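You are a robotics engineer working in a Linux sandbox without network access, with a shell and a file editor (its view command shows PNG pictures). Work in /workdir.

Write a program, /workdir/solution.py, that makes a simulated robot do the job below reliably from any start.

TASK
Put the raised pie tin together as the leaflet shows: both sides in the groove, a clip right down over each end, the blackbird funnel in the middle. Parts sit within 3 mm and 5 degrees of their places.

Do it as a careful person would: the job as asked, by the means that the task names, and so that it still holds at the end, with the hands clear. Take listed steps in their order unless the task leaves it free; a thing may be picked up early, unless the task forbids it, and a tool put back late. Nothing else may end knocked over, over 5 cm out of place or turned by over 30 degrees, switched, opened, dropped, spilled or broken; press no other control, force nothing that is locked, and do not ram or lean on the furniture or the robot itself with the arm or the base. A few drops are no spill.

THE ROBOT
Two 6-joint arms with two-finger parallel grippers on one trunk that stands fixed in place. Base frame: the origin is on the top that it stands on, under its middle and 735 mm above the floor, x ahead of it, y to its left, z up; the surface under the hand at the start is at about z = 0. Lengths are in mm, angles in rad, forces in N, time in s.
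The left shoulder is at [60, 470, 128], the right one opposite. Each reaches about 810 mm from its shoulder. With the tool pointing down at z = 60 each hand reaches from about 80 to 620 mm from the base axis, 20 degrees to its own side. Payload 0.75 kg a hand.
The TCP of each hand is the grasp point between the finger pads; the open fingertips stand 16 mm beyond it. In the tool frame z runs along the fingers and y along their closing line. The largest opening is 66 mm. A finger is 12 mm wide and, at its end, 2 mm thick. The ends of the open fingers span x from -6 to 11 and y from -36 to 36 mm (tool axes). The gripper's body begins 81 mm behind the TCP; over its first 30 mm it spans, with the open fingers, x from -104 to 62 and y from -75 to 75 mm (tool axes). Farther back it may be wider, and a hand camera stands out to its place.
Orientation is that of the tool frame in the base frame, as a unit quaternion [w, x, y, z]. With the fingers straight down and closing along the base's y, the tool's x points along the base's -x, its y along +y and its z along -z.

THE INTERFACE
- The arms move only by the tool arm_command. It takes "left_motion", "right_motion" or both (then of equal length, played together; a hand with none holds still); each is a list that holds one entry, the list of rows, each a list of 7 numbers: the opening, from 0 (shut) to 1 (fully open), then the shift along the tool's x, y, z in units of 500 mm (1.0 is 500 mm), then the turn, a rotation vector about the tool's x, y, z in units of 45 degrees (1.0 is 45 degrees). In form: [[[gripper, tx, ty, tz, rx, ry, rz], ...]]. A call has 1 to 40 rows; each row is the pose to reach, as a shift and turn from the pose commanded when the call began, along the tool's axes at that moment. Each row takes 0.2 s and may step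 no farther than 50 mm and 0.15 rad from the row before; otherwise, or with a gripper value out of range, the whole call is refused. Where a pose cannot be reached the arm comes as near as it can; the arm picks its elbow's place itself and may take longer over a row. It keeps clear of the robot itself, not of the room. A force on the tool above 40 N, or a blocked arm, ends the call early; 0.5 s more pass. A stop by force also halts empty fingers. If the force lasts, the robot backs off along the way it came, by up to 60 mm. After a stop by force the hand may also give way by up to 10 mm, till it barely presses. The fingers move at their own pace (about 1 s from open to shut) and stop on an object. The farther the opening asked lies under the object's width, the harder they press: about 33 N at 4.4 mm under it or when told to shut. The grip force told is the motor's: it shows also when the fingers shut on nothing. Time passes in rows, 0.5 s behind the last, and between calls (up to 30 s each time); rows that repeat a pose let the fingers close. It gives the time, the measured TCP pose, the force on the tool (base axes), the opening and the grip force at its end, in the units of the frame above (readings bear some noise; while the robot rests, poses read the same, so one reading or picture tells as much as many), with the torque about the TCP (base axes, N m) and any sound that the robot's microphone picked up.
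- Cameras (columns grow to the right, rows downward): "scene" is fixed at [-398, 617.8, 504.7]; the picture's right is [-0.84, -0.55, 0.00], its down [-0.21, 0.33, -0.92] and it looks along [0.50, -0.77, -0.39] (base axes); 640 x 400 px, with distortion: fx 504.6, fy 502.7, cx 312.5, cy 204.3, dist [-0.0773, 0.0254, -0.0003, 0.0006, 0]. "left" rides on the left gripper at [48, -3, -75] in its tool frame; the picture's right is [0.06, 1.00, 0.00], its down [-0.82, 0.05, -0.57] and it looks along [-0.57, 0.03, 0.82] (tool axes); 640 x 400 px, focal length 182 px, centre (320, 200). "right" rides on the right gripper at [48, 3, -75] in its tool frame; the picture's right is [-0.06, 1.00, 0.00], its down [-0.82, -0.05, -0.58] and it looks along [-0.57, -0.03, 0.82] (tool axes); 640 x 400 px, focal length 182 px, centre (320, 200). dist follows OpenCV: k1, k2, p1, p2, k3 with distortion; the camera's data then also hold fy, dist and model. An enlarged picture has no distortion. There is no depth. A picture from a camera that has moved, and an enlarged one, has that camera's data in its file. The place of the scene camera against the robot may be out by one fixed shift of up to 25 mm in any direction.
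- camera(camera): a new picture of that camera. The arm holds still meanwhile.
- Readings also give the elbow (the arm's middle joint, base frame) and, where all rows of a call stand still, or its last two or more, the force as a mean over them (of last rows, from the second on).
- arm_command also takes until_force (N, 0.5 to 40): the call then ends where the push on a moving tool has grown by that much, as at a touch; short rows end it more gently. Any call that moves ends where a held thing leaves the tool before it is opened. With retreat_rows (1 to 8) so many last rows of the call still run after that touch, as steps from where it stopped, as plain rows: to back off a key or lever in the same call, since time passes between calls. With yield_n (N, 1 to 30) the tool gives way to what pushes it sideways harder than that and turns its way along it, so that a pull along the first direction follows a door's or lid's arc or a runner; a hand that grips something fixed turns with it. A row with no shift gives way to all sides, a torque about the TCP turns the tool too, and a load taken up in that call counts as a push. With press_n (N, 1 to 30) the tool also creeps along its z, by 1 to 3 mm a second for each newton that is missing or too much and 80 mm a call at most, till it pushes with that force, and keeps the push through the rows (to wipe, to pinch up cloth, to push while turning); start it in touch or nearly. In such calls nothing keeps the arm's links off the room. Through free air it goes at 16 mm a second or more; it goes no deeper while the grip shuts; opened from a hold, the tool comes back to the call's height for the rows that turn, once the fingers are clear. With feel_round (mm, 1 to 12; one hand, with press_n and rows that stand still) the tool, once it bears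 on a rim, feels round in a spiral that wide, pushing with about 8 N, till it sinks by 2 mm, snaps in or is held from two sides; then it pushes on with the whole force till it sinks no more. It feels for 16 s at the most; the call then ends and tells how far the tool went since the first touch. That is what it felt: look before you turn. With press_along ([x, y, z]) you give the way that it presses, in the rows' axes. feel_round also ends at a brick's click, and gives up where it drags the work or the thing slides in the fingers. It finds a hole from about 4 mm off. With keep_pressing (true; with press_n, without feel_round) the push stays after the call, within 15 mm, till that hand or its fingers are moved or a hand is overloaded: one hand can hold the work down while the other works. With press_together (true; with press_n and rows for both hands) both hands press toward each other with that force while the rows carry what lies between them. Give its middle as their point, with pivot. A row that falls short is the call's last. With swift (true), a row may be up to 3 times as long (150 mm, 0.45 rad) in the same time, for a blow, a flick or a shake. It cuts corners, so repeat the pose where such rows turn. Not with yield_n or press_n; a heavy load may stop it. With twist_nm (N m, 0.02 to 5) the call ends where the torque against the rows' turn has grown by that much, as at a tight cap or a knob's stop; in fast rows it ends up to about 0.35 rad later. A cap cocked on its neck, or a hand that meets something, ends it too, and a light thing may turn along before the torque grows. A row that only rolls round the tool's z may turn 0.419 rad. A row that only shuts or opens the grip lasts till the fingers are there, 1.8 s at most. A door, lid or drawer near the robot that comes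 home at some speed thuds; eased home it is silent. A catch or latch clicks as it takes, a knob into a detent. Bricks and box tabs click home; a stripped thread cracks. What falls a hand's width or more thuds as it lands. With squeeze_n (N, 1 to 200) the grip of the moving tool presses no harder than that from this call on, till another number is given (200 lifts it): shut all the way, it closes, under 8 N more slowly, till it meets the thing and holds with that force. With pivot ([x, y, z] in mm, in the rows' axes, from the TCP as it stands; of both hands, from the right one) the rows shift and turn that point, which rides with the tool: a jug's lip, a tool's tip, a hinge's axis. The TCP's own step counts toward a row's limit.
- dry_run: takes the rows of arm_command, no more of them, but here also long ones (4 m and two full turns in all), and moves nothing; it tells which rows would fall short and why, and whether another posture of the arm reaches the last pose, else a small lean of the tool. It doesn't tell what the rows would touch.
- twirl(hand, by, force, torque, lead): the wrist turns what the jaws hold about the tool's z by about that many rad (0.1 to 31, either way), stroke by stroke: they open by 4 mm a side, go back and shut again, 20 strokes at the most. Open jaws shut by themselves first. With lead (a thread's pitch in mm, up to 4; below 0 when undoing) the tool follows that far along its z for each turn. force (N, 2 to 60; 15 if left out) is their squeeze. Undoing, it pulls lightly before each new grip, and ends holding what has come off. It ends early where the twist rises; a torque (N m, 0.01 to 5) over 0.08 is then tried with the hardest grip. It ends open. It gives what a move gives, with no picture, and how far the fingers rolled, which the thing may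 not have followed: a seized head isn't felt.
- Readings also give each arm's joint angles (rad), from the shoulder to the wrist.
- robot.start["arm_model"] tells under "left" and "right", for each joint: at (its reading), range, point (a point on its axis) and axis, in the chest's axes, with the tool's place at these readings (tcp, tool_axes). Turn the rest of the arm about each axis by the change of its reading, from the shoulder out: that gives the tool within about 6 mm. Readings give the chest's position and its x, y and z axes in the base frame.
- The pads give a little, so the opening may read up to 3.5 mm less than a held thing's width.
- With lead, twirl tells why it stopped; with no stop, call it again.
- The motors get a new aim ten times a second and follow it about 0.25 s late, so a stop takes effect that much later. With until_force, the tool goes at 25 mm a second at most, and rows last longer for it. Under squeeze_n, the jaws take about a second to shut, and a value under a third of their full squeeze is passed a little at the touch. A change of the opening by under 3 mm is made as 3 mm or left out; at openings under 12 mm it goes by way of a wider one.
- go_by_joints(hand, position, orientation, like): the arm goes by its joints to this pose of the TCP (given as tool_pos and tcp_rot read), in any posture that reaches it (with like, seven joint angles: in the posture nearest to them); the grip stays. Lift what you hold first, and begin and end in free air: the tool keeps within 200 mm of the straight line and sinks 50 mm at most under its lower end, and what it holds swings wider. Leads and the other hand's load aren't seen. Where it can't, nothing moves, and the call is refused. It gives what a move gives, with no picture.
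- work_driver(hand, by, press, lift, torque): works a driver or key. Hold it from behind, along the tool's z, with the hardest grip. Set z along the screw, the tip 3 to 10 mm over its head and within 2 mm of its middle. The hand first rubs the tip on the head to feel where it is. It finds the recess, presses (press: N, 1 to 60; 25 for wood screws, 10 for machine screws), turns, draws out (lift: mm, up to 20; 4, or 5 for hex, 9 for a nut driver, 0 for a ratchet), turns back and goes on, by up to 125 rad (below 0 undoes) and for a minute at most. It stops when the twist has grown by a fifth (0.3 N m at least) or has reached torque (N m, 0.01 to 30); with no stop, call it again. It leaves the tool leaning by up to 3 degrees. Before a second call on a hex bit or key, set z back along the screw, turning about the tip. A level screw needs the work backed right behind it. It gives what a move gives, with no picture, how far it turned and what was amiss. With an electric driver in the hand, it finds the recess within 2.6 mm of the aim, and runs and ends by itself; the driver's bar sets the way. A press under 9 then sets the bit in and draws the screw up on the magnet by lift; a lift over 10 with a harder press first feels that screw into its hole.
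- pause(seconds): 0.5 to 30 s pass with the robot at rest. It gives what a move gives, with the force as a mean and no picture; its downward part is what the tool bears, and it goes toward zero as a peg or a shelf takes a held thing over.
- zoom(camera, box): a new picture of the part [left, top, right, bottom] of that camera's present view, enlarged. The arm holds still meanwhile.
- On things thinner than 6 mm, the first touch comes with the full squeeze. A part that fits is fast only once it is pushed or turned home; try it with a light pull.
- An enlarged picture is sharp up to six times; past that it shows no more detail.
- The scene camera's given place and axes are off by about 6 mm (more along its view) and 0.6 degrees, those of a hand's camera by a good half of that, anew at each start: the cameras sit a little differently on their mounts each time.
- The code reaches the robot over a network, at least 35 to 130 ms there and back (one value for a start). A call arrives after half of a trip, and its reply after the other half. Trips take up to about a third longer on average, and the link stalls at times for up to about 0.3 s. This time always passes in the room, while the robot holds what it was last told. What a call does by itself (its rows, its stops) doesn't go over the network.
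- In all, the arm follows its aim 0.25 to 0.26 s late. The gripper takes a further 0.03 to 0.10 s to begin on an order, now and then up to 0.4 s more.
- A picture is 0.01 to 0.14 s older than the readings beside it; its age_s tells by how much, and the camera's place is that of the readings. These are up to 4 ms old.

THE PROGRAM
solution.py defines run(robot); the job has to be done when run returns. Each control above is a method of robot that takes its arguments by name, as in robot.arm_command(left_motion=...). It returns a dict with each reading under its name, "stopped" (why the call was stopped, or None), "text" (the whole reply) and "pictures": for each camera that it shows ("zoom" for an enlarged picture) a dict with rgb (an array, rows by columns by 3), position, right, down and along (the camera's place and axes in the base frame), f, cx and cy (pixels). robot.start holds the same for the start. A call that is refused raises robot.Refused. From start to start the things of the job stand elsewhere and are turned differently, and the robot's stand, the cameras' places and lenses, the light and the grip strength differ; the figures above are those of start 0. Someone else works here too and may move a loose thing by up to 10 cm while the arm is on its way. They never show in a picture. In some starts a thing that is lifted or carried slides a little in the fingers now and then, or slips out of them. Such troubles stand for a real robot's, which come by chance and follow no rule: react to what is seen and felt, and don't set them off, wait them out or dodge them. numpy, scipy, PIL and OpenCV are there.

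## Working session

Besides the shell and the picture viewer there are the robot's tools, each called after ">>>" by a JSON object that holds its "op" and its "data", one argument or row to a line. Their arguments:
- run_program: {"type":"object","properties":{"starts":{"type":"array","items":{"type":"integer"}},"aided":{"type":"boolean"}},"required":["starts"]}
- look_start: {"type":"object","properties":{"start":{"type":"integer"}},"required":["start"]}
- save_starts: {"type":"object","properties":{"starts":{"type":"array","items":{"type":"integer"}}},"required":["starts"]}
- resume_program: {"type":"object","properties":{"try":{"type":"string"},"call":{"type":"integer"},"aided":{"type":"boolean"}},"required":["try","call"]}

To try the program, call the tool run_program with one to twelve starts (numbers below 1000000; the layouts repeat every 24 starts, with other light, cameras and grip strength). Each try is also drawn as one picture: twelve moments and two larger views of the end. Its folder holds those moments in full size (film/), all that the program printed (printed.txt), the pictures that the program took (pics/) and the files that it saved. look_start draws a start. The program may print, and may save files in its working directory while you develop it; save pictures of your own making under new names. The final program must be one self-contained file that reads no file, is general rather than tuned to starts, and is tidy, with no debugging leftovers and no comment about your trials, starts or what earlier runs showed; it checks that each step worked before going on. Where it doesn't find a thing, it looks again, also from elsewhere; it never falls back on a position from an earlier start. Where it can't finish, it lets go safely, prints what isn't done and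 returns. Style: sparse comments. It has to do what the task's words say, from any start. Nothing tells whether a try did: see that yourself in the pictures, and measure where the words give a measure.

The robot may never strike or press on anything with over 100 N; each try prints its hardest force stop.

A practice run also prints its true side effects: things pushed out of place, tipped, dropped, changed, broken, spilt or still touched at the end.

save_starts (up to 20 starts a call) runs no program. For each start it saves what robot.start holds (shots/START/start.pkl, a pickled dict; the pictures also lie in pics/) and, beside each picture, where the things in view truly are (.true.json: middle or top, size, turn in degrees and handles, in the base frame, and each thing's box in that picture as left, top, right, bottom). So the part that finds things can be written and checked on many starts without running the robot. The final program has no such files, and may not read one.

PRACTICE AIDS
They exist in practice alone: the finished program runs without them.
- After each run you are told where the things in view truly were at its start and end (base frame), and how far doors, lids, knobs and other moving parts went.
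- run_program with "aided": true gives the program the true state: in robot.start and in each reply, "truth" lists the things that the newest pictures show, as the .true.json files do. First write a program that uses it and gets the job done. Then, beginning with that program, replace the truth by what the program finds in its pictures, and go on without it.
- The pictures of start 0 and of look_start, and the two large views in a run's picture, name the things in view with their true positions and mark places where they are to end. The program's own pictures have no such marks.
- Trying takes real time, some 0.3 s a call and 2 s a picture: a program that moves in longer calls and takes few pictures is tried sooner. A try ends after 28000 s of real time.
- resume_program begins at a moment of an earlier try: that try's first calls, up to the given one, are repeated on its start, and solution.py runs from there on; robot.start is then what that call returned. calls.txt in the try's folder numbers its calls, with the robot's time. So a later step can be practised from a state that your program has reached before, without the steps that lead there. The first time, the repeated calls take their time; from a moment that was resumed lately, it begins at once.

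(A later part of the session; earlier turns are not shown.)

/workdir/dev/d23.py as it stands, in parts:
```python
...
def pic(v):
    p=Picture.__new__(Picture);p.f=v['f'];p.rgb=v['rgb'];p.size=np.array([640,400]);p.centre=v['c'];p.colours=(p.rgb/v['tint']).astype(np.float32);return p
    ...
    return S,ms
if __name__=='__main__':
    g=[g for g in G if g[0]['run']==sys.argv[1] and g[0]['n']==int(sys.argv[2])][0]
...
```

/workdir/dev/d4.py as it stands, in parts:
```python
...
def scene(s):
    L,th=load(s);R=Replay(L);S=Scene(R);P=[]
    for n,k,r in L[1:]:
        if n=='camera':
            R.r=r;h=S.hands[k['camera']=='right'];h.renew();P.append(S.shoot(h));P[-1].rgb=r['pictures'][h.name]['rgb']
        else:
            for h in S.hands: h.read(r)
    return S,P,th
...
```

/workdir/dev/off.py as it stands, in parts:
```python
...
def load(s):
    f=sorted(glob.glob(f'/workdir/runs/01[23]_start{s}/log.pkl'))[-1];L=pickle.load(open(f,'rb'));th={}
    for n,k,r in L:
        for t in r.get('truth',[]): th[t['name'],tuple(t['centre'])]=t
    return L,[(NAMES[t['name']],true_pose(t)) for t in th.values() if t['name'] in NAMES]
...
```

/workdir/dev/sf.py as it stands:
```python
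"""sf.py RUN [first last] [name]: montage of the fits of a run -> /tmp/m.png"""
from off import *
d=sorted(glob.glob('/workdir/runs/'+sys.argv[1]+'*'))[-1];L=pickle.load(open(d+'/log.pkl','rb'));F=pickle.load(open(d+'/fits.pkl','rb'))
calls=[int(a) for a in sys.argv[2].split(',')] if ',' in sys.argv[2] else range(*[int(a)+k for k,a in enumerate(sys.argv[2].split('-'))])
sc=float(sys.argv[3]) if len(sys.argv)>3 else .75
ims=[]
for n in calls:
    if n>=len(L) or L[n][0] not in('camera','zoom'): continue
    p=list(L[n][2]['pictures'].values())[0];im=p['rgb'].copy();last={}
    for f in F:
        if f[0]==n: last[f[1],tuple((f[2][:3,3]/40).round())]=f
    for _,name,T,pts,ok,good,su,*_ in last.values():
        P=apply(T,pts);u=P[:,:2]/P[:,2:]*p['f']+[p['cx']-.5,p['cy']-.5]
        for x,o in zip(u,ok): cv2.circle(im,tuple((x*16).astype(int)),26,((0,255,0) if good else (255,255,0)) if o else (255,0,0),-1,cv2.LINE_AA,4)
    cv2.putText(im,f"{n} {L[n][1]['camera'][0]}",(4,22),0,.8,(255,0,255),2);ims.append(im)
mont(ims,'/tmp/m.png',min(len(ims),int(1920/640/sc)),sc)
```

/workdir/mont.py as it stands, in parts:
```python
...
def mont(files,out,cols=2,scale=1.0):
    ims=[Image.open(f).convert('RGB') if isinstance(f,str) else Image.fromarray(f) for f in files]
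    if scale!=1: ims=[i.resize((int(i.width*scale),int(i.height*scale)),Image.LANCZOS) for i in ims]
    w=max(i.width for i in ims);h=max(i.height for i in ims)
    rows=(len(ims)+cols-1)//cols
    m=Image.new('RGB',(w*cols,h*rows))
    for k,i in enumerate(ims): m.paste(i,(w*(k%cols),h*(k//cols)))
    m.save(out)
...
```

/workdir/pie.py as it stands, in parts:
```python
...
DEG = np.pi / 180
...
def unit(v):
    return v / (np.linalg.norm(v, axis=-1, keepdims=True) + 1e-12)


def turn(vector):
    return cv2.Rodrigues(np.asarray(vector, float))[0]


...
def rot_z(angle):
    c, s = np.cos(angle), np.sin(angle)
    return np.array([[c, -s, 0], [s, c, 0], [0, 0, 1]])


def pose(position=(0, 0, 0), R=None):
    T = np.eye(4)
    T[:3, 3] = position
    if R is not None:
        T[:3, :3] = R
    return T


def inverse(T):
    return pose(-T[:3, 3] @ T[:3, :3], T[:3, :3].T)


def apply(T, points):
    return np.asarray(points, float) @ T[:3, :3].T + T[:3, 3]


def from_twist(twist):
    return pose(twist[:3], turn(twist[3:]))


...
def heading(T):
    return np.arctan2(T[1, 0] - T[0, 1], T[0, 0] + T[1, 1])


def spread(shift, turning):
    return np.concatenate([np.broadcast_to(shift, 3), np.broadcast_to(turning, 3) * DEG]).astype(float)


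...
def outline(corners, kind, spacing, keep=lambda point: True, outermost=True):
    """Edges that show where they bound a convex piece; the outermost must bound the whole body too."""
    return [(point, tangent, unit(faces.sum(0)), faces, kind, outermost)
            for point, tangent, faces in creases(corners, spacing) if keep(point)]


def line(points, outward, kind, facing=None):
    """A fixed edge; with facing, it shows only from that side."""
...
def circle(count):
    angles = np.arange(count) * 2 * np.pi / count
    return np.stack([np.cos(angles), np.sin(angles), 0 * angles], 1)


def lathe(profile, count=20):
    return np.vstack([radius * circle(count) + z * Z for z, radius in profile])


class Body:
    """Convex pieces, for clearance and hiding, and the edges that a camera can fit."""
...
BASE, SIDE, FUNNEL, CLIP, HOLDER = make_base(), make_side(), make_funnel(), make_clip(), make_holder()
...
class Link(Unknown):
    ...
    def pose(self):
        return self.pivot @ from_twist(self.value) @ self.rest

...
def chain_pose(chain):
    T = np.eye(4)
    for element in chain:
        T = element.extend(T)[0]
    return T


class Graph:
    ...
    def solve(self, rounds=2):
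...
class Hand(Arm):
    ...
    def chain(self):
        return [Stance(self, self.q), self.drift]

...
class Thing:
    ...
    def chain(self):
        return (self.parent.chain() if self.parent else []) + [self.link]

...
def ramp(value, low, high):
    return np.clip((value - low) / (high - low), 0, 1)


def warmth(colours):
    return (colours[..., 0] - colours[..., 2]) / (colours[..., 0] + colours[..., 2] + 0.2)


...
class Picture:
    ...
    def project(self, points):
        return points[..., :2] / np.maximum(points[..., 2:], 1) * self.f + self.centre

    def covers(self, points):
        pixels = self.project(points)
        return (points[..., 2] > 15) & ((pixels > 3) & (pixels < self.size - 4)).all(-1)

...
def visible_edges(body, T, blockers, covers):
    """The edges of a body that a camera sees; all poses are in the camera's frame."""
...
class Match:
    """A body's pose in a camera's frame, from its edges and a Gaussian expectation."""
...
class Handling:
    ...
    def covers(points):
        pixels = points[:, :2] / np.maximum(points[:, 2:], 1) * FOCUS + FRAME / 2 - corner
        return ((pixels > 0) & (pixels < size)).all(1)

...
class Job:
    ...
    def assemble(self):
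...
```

```bash
cd /workdir/dev && for d in ../runs/017_start{0,1,3,4,6} ../runs/019_*; do echo -n "${d##*_start} "; awk '/ side (left|right)/{exit} /err funnel/{match($0,/funnel\[[^]]*\]/);split(substr($0,RSTART+7,RLENGTH-8),a," ");printf "%s ",a[4]} /gripped|lifted|staged|pressed/{printf "%s ",substr($2,1,1)} /result/{print "R",$0}' $d/trace.txt | sed 's/  */ /g' | tr '\n' ' '; echo; done; python sf.py 019_start15 18-70 0.5
```

```text
0 0.7 0.7 g -0.1 l -0.1 0.1 s -0. p -1.1 R 49 result [ 0.6 0.4 0.1 0.1 -0. -0.9] 
1 2.4 2.4 g 2.4 l 2.7 2.7 s 2.6 p 3.2 R 49 result [ 0.4 -0.6 0.1 -0.1 -0.1 0.3] 
3 -0.7 -0.6 g -0.8 l -0.3 -0.2 s -0.8 p -1.6 R 53 result [-0.2 -0.6 0.1 -0. 0.1 -1.7] 
4 0.8 0.7 g 0.4 l 0.6 0.6 s 0.6 p -0.2 R 51 result [ 0.2 -0.3 -0. 0.1 0. -0.7] 
6 1.5 1.3 g 1.1 l 0.8 1. s 0.6 p 2.7 R 50 result [-0.1 0.2 0. 0.1 -0.2 1.4] 
10 1.5 1.1 g 1.3 l 1.2 1.1 s 0.6 p 0.2 R 50 result [ 0.3 -0. 0. -0.1 0.2 -1.2] 
11 -1.5 -1.5 g -0.4 l -0.5 -0.5 s -1.1 p -1.4 R 53 result [-0.4 -0.2 0. -0.1 -0.1 -1.2] 
12 -2. -1.8 -1.2 -1.2 g -1.5 l -2.4 -2.8 s -2.4 p -3.1 R 56 result [-0.1 -0.3 0. -0. 0. 0.2] 
13 1.5 1.4 g 1.1 l 1.3 0.1 s 0.1 p -0.8 R 56 result [-0.6 -0.2 0. 0.1 0.2 -2. ] 
14 -2.4 -2.5 g -1.5 l -1.5 -1.7 s -2. p -1.4 R 55 result [ 0.4 -0.3 0. -0. -0.1 -0.3] 
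15 -1.5 -1.6 g -0.9 l -1.7 -2.6 -2.5 -1.5 -4.8 -4.8 -4.9 -4.9 s -5.2 p -2.2 R 66 result [ 0.4 0.6 0. -0. -0.1 2.9] 
17 -1.7 -1.8 g -1.6 l -1.8 -1.9 s -1.2 p -0.5 R 52 result [ 0. -0.1 0. -0. -0. 0.4] 
18 4.3 4.3 g 4.3 l 4.6 4.6 s 4.4 p 2. R 57 result [-0.1 -0.4 0.1 -0.2 -0. -1.3] 
20 4.7 4.5 g 3.5 l 3.5 3.6 s 3.6 p -1.3 -0.6 R 54 result [-0.1 1.4 1.8 0.5 0.7 -3.3] 
23 -1.6 -1.8 g -1.9 l -2. -2. s -1.5 p 1.2 R 50 result [ 0.5 0.2 0.1 -0.1 -0.1 2.7] 
7 0.1 0.3 g 1.7 l 1.4 1.7 s 1.8 p 1.5 R 54 result [ 0.1 0.2 0. -0.1 0.1 0.5] 
8 0.8 0.9 g 1. l 0.7 0.7 s 1.3 p -0. R 51 result [-0. -0.6 0. -0.2 0.1 -0.3] 
```

View /tmp/m.png

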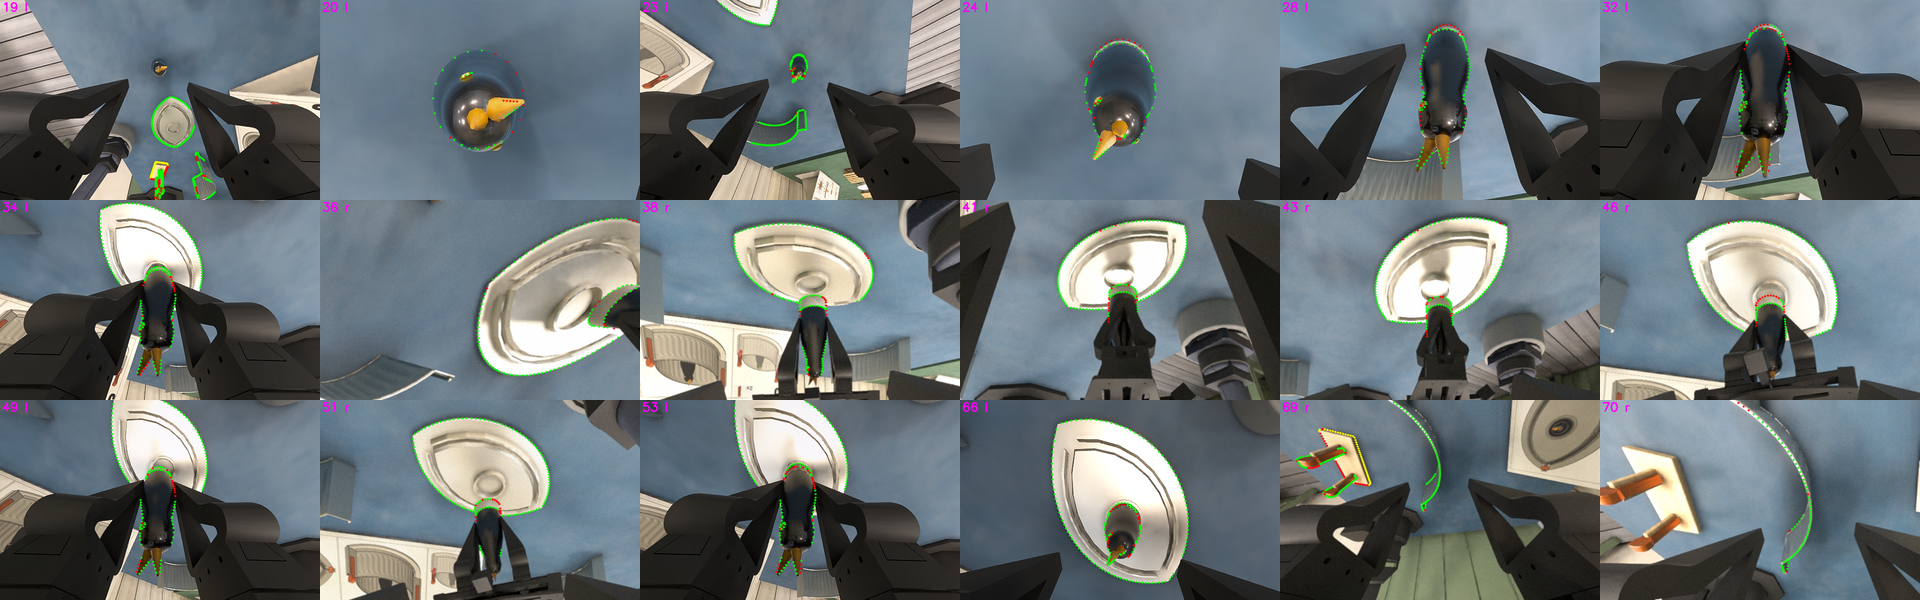

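```bash
cd /workdir/dev && cp ../pie.py pie019.py && cat > d26.py <<'E'
import sys,os,glob,pickle;sys.path[:0]=['/workdir/dev','/workdir']
os.environ['OPENBLAS_NUM_THREADS']='1'
import pie019 as pie
from pie019 import *
for s in sys.argv[1:]:
    L=pickle.load(open(f'/workdir/runs/019_start{s}/log.pkl','rb'))
    class R:
        Refused=KeyError
        def __init__(s): s.start=L[0][2];s.k=0
        def __getattr__(s,n):
            def f(**k):
                s.k+=1;assert L[s.k][0]==n and s.k<100,(s.k,n);return L[s.k][2]
            return f
    r=R();J=Job(r);out=[];sh=J.scene.shoot;S=J.scene
    def shoot(*a):
        p=sh(*a);out.append([r.k,p,p.hand.tint,None]);return p
    sg=S.sight
    def sight(p,t):
        v=sg(p,t)
        if t is S.funnel: out[-1][3]=t.chain(),isinstance(t.parent,Hand)
        return v
    S.shoot=shoot;S.sight=sight;pie.print=lambda *a:0
    try: J.assemble()
    except AssertionError: pass
    tb=[e for f,k,x in L[:17] for e in x.get('truth',[]) if 'base' in e['name']][0]
    B=[c for _,c,m in S.graph.sightings if len(c)==1 and m.count>80][0]
    dy=(tb['yaw']-heading(chain_pose(B))/DEG+90)%180-90
    V=[]
    for n,p,tint,c in out:
        tf=[e for e in L[n][2].get('truth',[]) if 'funnel' in e['name']]
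        if c and tf:
            C=p.pose();F=chain_pose(c[0]);V.append(dict(s=s,n=n,rgb=list(L[n][2]['pictures'].values())[0]['rgb'],f=p.f,c=p.centre,tint=tint,C=C,F=F,yaw=tf[0]['yaw']-dy,held=c[1],bl=[]))
    pickle.dump(V,open(f'fun{s}.pkl','wb'));print(s,len(V),round(dy,1),end='; ')
E
(python d26.py 7 8 10 11 12 13 & python d26.py 14 15 17 18 20 23; wait); cat > d27.py <<'E'
from d23 import *
V=[v for f in sorted(glob.glob('fun*.pkl')) for v in pickle.load(open(f,'rb'))]
for v in V:
    d=(v['yaw']-heading(v['F'])/DEG+90)%180-90;v['d']=d;v['T']=inverse(v['C'])@v['F']@pose(R=rot_z(d*DEG));v['sc']=v['f']/apply(v['T'],90*Z)[2]
V=[v for v in V if v['sc']>2.4 and pic(v).covers(apply(v['T'],[(0,12,100),(0,0,103)])).all()]
def crop(v,T,b,size=240):
    p=pic(v);c=p.project(apply(T,(0,2,90)));k=size/38/v['sc'];o=size/2-k*c
    im=cv2.warpAffine(v['rgb'],np.array([[k,0,o[0]],[0,k,o[1]]]),(size,size),flags=cv2.INTER_CUBIC)
    e=visible_edges(b,T,[],p.covers)
    for u in p.project(apply(T,e['point'])): cv2.circle(im,tuple(((u*k+o)*16).astype(int)),14,(0,255,0),-1,cv2.LINE_AA,4)
    cv2.putText(im,f"{v['s']}:{v['n']} {-v['d']:.1f}",(2,14),0,.5,(255,0,255),2);return im
if __name__=='__main__':
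    print(len(V));W=[v for v in V if v['sc']>4.5];W=W[::max(1,len(W)//18)][:18]
    mont([crop(v,v['T'],FUNNEL,320) for v in W],'/tmp/m.png',6)
E
python d27.py
```

```text
14 11 0.9; 15 16 -0.8; 17 11 1.0; 18 10 0.5; 20 11 -0.1; 23 11 -0.5; 7 11 -0.9; 8 11 -0.2; 10 11 0.5; 11 11 -0.6; 12 12 0.2; 13 10 0.8; 80
```

View /tmp/m.png

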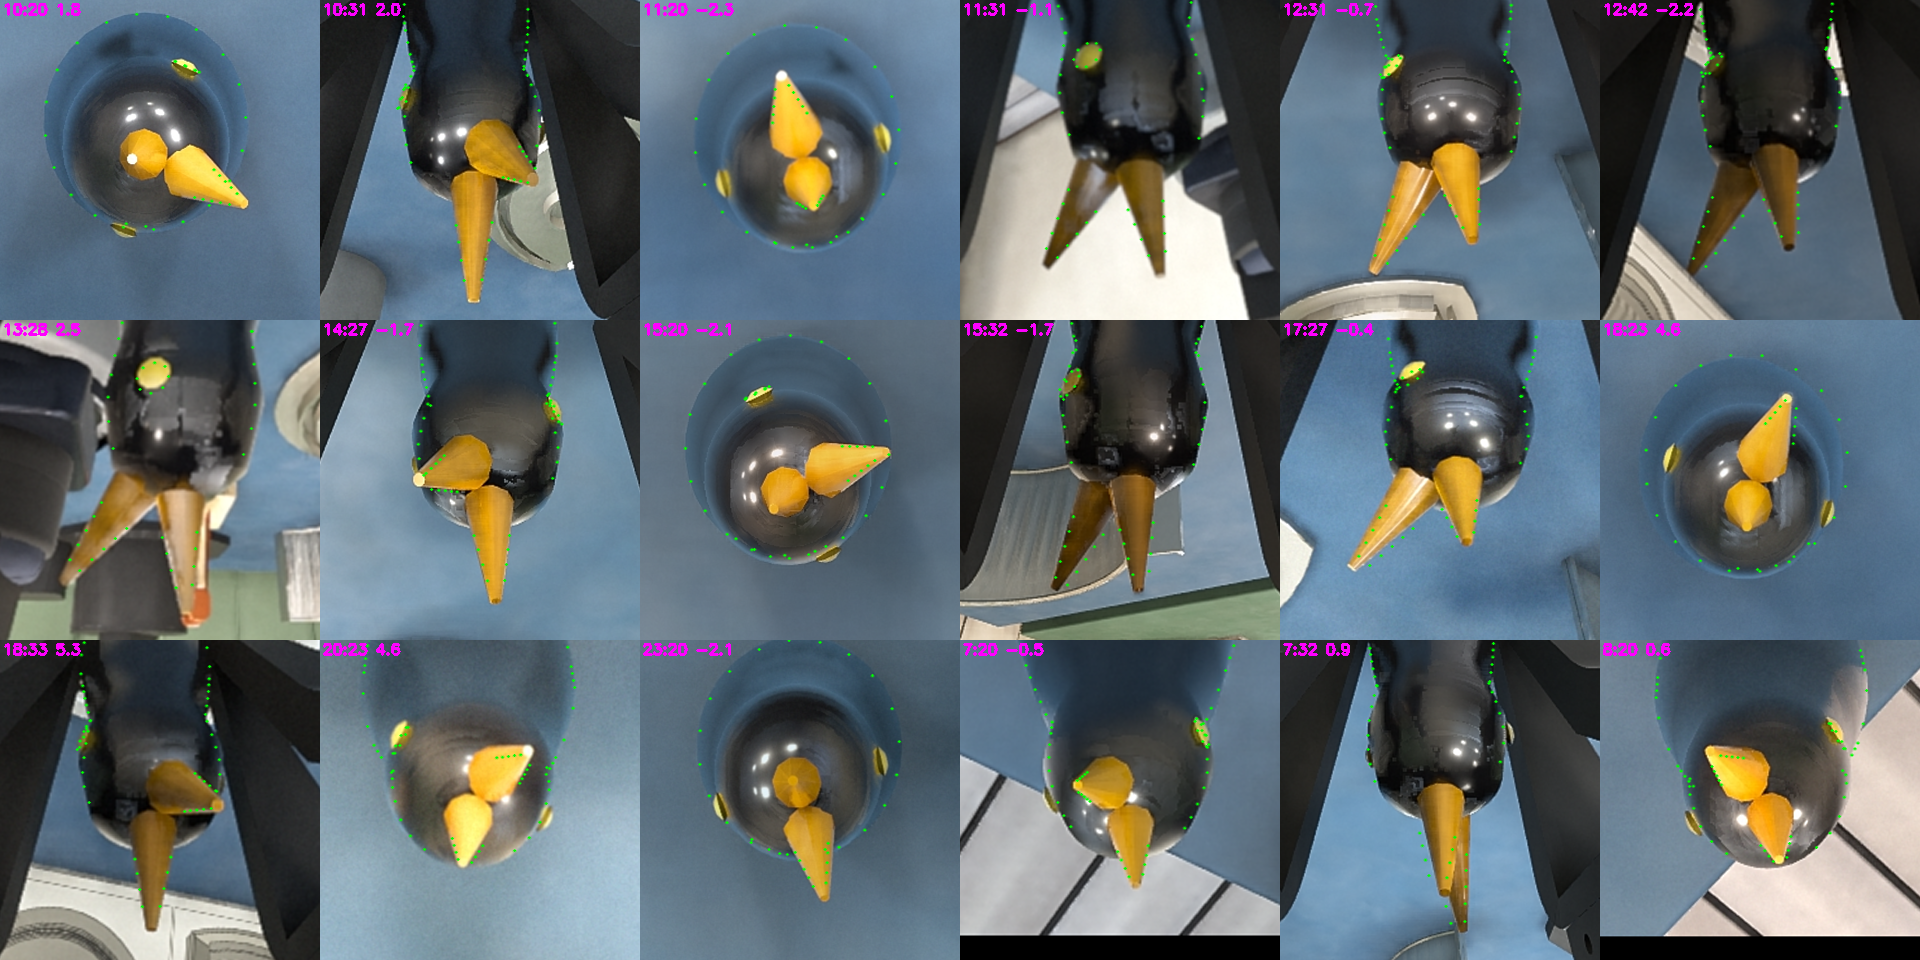

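```bash
cd /workdir/dev && cat > d28.py <<'E'
from d27 import *
from scipy.optimize import least_squares
N=100;K=N/36
def pieces(p):
    out=[apply(pose((0,y,z),turn(l*DEG*X)),lathe([(0,r),(n,t)],12)) for y,z,l,n,r,t in (p[:6],p[6:12])]
    ex,ey,ez,er,et=p[12:17]
    for s in(-1,1): out.append(lathe([(-et,.4*er),(0,er),(et,.4*er)],10)[:,[2,0,1]]+[s*ex,ey,ez])
    return out
P0=np.array([-.1,91.8,10,10.5,2.8,.5,4.9,90.6,-38,11.6,2.8,.5,10.3,1,82.3,1.85,.7])
head=Body([lathe([(69,9.5),(77,9.7),(83,9.4),(89,7.2),(91,3)],16)])
W=[]
for v in V:
    if v['sc']<3: continue
    p=pic(v);c=p.project(apply(v['T'],(0,2,90)));k=K/v['sc'];o=N/2-k*c
    w=ramp(warmth(cv2.GaussianBlur(p.colours,(0,0),max(.1,.4/k))),.1,.5).astype(np.float32)
    im=cv2.warpAffine(w,np.array([[k,0,o[0]],[0,k,o[1]]]),(N,N));W.append([v,p,k,o,cv2.GaussianBlur(im,(0,0),.8),np.zeros(3)])
def render(w,ps,x):
    v,p,k,o,im,_=w;T=pose(x)@v['T'];eye=inverse(T)[:3,3];m=np.zeros((4*N,4*N),np.uint8)
    for i,pc in enumerate(ps):
        if i>1 and unit(eye-pc.mean(0))[0]*(2*i-5)<-.2: continue
        u=(p.project(apply(T,pc))*k+o+.5)*4-.5;cv2.fillConvexPoly(m,cv2.convexHull((u*16).astype(np.int32)),255,cv2.LINE_AA,4)
    return cv2.GaussianBlur(cv2.resize(cv2.erode(m,np.ones((1,1))),(N,N),interpolation=cv2.INTER_AREA).astype(np.float32)/255,(0,0),1.)
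def gn(f,x,h,damp):
    r=f(x);J=np.stack([(f(x+d)-f(x-d))/2 for d in np.diag(h)],1);w=1/(1+(r/.5)**2)
    return x-h*np.linalg.solve(J.T@(J*w[:,None])+damp*np.eye(len(x)),J.T@(w*r))
P=P0.copy();h=np.array([.2,.2,1.5,.4,.15,.15]*2+[.15,.2,.2,.15,.15])
for it in range(7):
    ps=pieces(P)
    for w in W:
        for _ in range(2): w[5]=gn(lambda x:np.r_[(render(w,ps,x)-w[4]).ravel(),x[2]/1.5],w[5],np.array([.2,.2,1]),.1)
    if it==0: W=[w for w in W if ((render(w,ps,w[5])-w[4])**2).sum()<130];print(len(W))
    def f(p):
        ps=pieces(p);return np.concatenate([(render(w,ps,w[5])-w[4]).ravel() for w in W])
    P=gn(f,P,h,1)
print(P,(f(P)**2).sum()/len(W));print(np.array([inverse(w[0]['T'])[:3,:3]@w[5] for w in W]).mean(0))
E
time python d28.py
```

```text
30
[ -0.23  91.94   7.35  10.77   3.11   0.35   4.97  90.35 -36.88  11.9    3.24   0.31  10.02   1.1   82.02   1.82   0.9 ] 63.099915
[-0.18  0.27  0.27]
real	0m4.746s
user	0m4.226s
sys	0m0.411s
```

```bash
cd /workdir/dev && cat > d29.py <<'E'
from d27 import *
def make(spacing=1.2,lo=0,r=3.1,eyes=True,n=12,topz=91.5):
    trunk = lathe([(0, 16.2), (30, 16.5), (45, 16), (56, 13.5), (70, 9.8)])
    head = lathe([(69, 9.8), (77, 10), (83, 9.7), (89, 7.5), (topz, 3)], 12)
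    edges = outline(trunk, DARK, 4, lambda p: 15 < p[2] < 69) + outline(head, DARK, 3, lambda p: 70 < p[2] < 89)
    edges += outline(trunk, STEP, 4, lambda p: 1 < p[2] < 11)
    for z, outward, kind in ((0, -Z, STEP), (12, Z, BRIGHT)):
        edges += line(16.2 * circle(32) + z * Z, outward, kind, facing=circle(32) - 0.03 * Z)
    beak = [apply(pose(root, turn(lean * DEG * X)), lathe([(0, r), (length, 0.4)], n))
            for root, lean, length in (((0, -0.2, 91.9), 7.5, 10.8), ((0, 5, 90.4), -37, 11.9))]
    for c in beak: edges += outline(c, WARM, spacing, lambda p:p[2]>lo, False)
    for s in (-1, 1):
        if eyes: edges += outline(lathe([(-0.8, 0.7), (0, 1.8), (0.8, 0.7)], 8)[:, [2, 0, 1]] + [10 * s, 1.1, 82], WARM, 2, outermost=False)
    return Body([trunk, head, *beak], edges, least_share=0.55)
def ev(b,tag):
    E=[]
    for v in V:
        T=v['T']@from_twist(rng.normal(size=6)*spread((.5,.5,.2),(.1,.1,2)));m=Match(pic(v),b,T,np.diag(spread((1,1,.5),(.3,.3,5))**2),[],rng)
        if m.in_view: E.append([heading(inverse(v['T'])@m.T)/DEG,m.share,v['held'],v['sc'],np.sqrt(np.linalg.inv(m.weights.T@m.weights+np.diag(spread((1,1,.5),(.3,.3,50))**-2))[5,5])/DEG])
    E=np.array(E);f=E[:,2]==0
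    print(tag,*(f'n{k.sum()} rms{np.sqrt((E[k,0]**2).mean()):.2f} max{np.abs(E[k,0]).max():.1f} share{E[k,1].mean():.2f} sig{np.median(E[k,4]):.1f} |' for k in(f&(E[:,3]>4),f&(E[:,3]<=4),~f)))
if __name__=='__main__':
    ev(FUNNEL,'old')
    for a in [{},dict(r=2.9),dict(spacing=.7),dict(eyes=False),dict(n=8),dict(topz=90.5)]: ev(make(**a),a)
    W=[v for v in V if v['sc']>4.5];W=W[::max(1,len(W)//18)][:12];b=make()
    mont([crop(v,Match(pic(v),b,v['T'],np.diag(spread((1,1,.5),(.3,.3,5))**2),[],rng).T,b,320) for v in W],'/tmp/m.png',6)
E
python d29.py
```

```text
old n36 rms1.67 max3.7 share0.67 sig1.4 | n14 rms2.50 max4.8 share0.65 sig1.4 | n30 rms2.27 max5.9 share0.68 sig1.6 |
{} n36 rms1.01 max4.1 share0.78 sig0.8 | n14 rms1.24 max2.5 share0.70 sig1.1 | n30 rms1.64 max3.9 share0.61 sig1.4 |
{'r': 2.9} n36 rms1.13 max4.2 share0.80 sig0.8 | n14 rms1.54 max3.7 share0.72 sig1.0 | n30 rms2.09 max5.2 share0.66 sig1.3 |
{'spacing': 0.7} n36 rms1.14 max4.3 share0.80 sig0.8 | n14 rms1.47 max3.0 share0.73 sig1.0 | n30 rms1.89 max4.6 share0.63 sig1.2 |
{'eyes': False} n36 rms1.39 max4.8 share0.79 sig0.9 | n14 rms1.44 max2.4 share0.73 sig1.1 | n30 rms1.92 max4.4 share0.60 sig1.5 |
{'n': 8} n36 rms1.02 max3.5 share0.79 sig0.8 | n14 rms1.58 max3.6 share0.72 sig1.0 | n30 rms1.79 max5.7 share0.63 sig1.3 |
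{'topz': 90.5} n36 rms1.08 max3.9 share0.79 sig0.8 | n14 rms1.53 max2.7 share0.70 sig1.1 | n30 rms2.14 max5.7 share0.61 sig1.3 |
```

```bash
cd /workdir/dev && sed -n 1,60p ../runs/019_start15/trace.txt | awk '$1>=30 && $1<=53 && $1 ~ /^[0-9]+$/' | sed 's/   */ /g' | cut -c1-120; python - <<'E'
import pickle,glob,collections
c=collections.Counter()
for d in glob.glob('/workdir/runs/019_*/log.pkl'):
    for f,k,r in pickle.load(open(d,'rb')):
        for l in r.get('text','').splitlines():
            if any(w in l for w in('click','thud','sound','microphone','heard')): c[l[:110]]+=1
print(c.most_common(6))
E
```

```text
 30 gripped 31.5 [-0.2 -1. 0.2 0. 0. 0. ]
 32 look left 256 funnel:True fu75/100s2 fu68/97s1
 32 lifted 31.5 [ 1.7 0.9 -2. 0.2 -1.6 0.1]
 34 look left 182 base:True funnel:True fu81/101s1
 34 sigma 0.66
 36 look right 510 base:True funnel:True fu15/33s2 fu29/34s1
 36 sigma 2.64
 38 look right 504 base:True funnel:True fu41/75s3 fu61/76s1
 38 sigma 1.5
 41 look right 593 base:True funnel:None fu25/48s2 fu35/48s2
 41 sigma 1.5
 43 look right 494 base:True funnel:True fu23/46s3 fu37/49s2
 43 sigma 2.48
 46 look right 559 base:True funnel:None fu20/37s3 fu28/47s2
 46 sigma 2.47
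 46 TROUBLE can't make out the funnel
 49 look left 182 base:True funnel:True fu28/99s1 fu74/93s2
 49 sigma 0.64
 51 look right 484 base:True funnel:True fu31/49s1 fu30/45s0
 51 sigma 0.55
 51 staged 31.5 [-1.6 -1.6 -5. 3. 0.1 -0.3]
 53 look left 182 base:True funnel:True fu69/93s0 fu68/95s1
 53 sigma 0.44
[]
```

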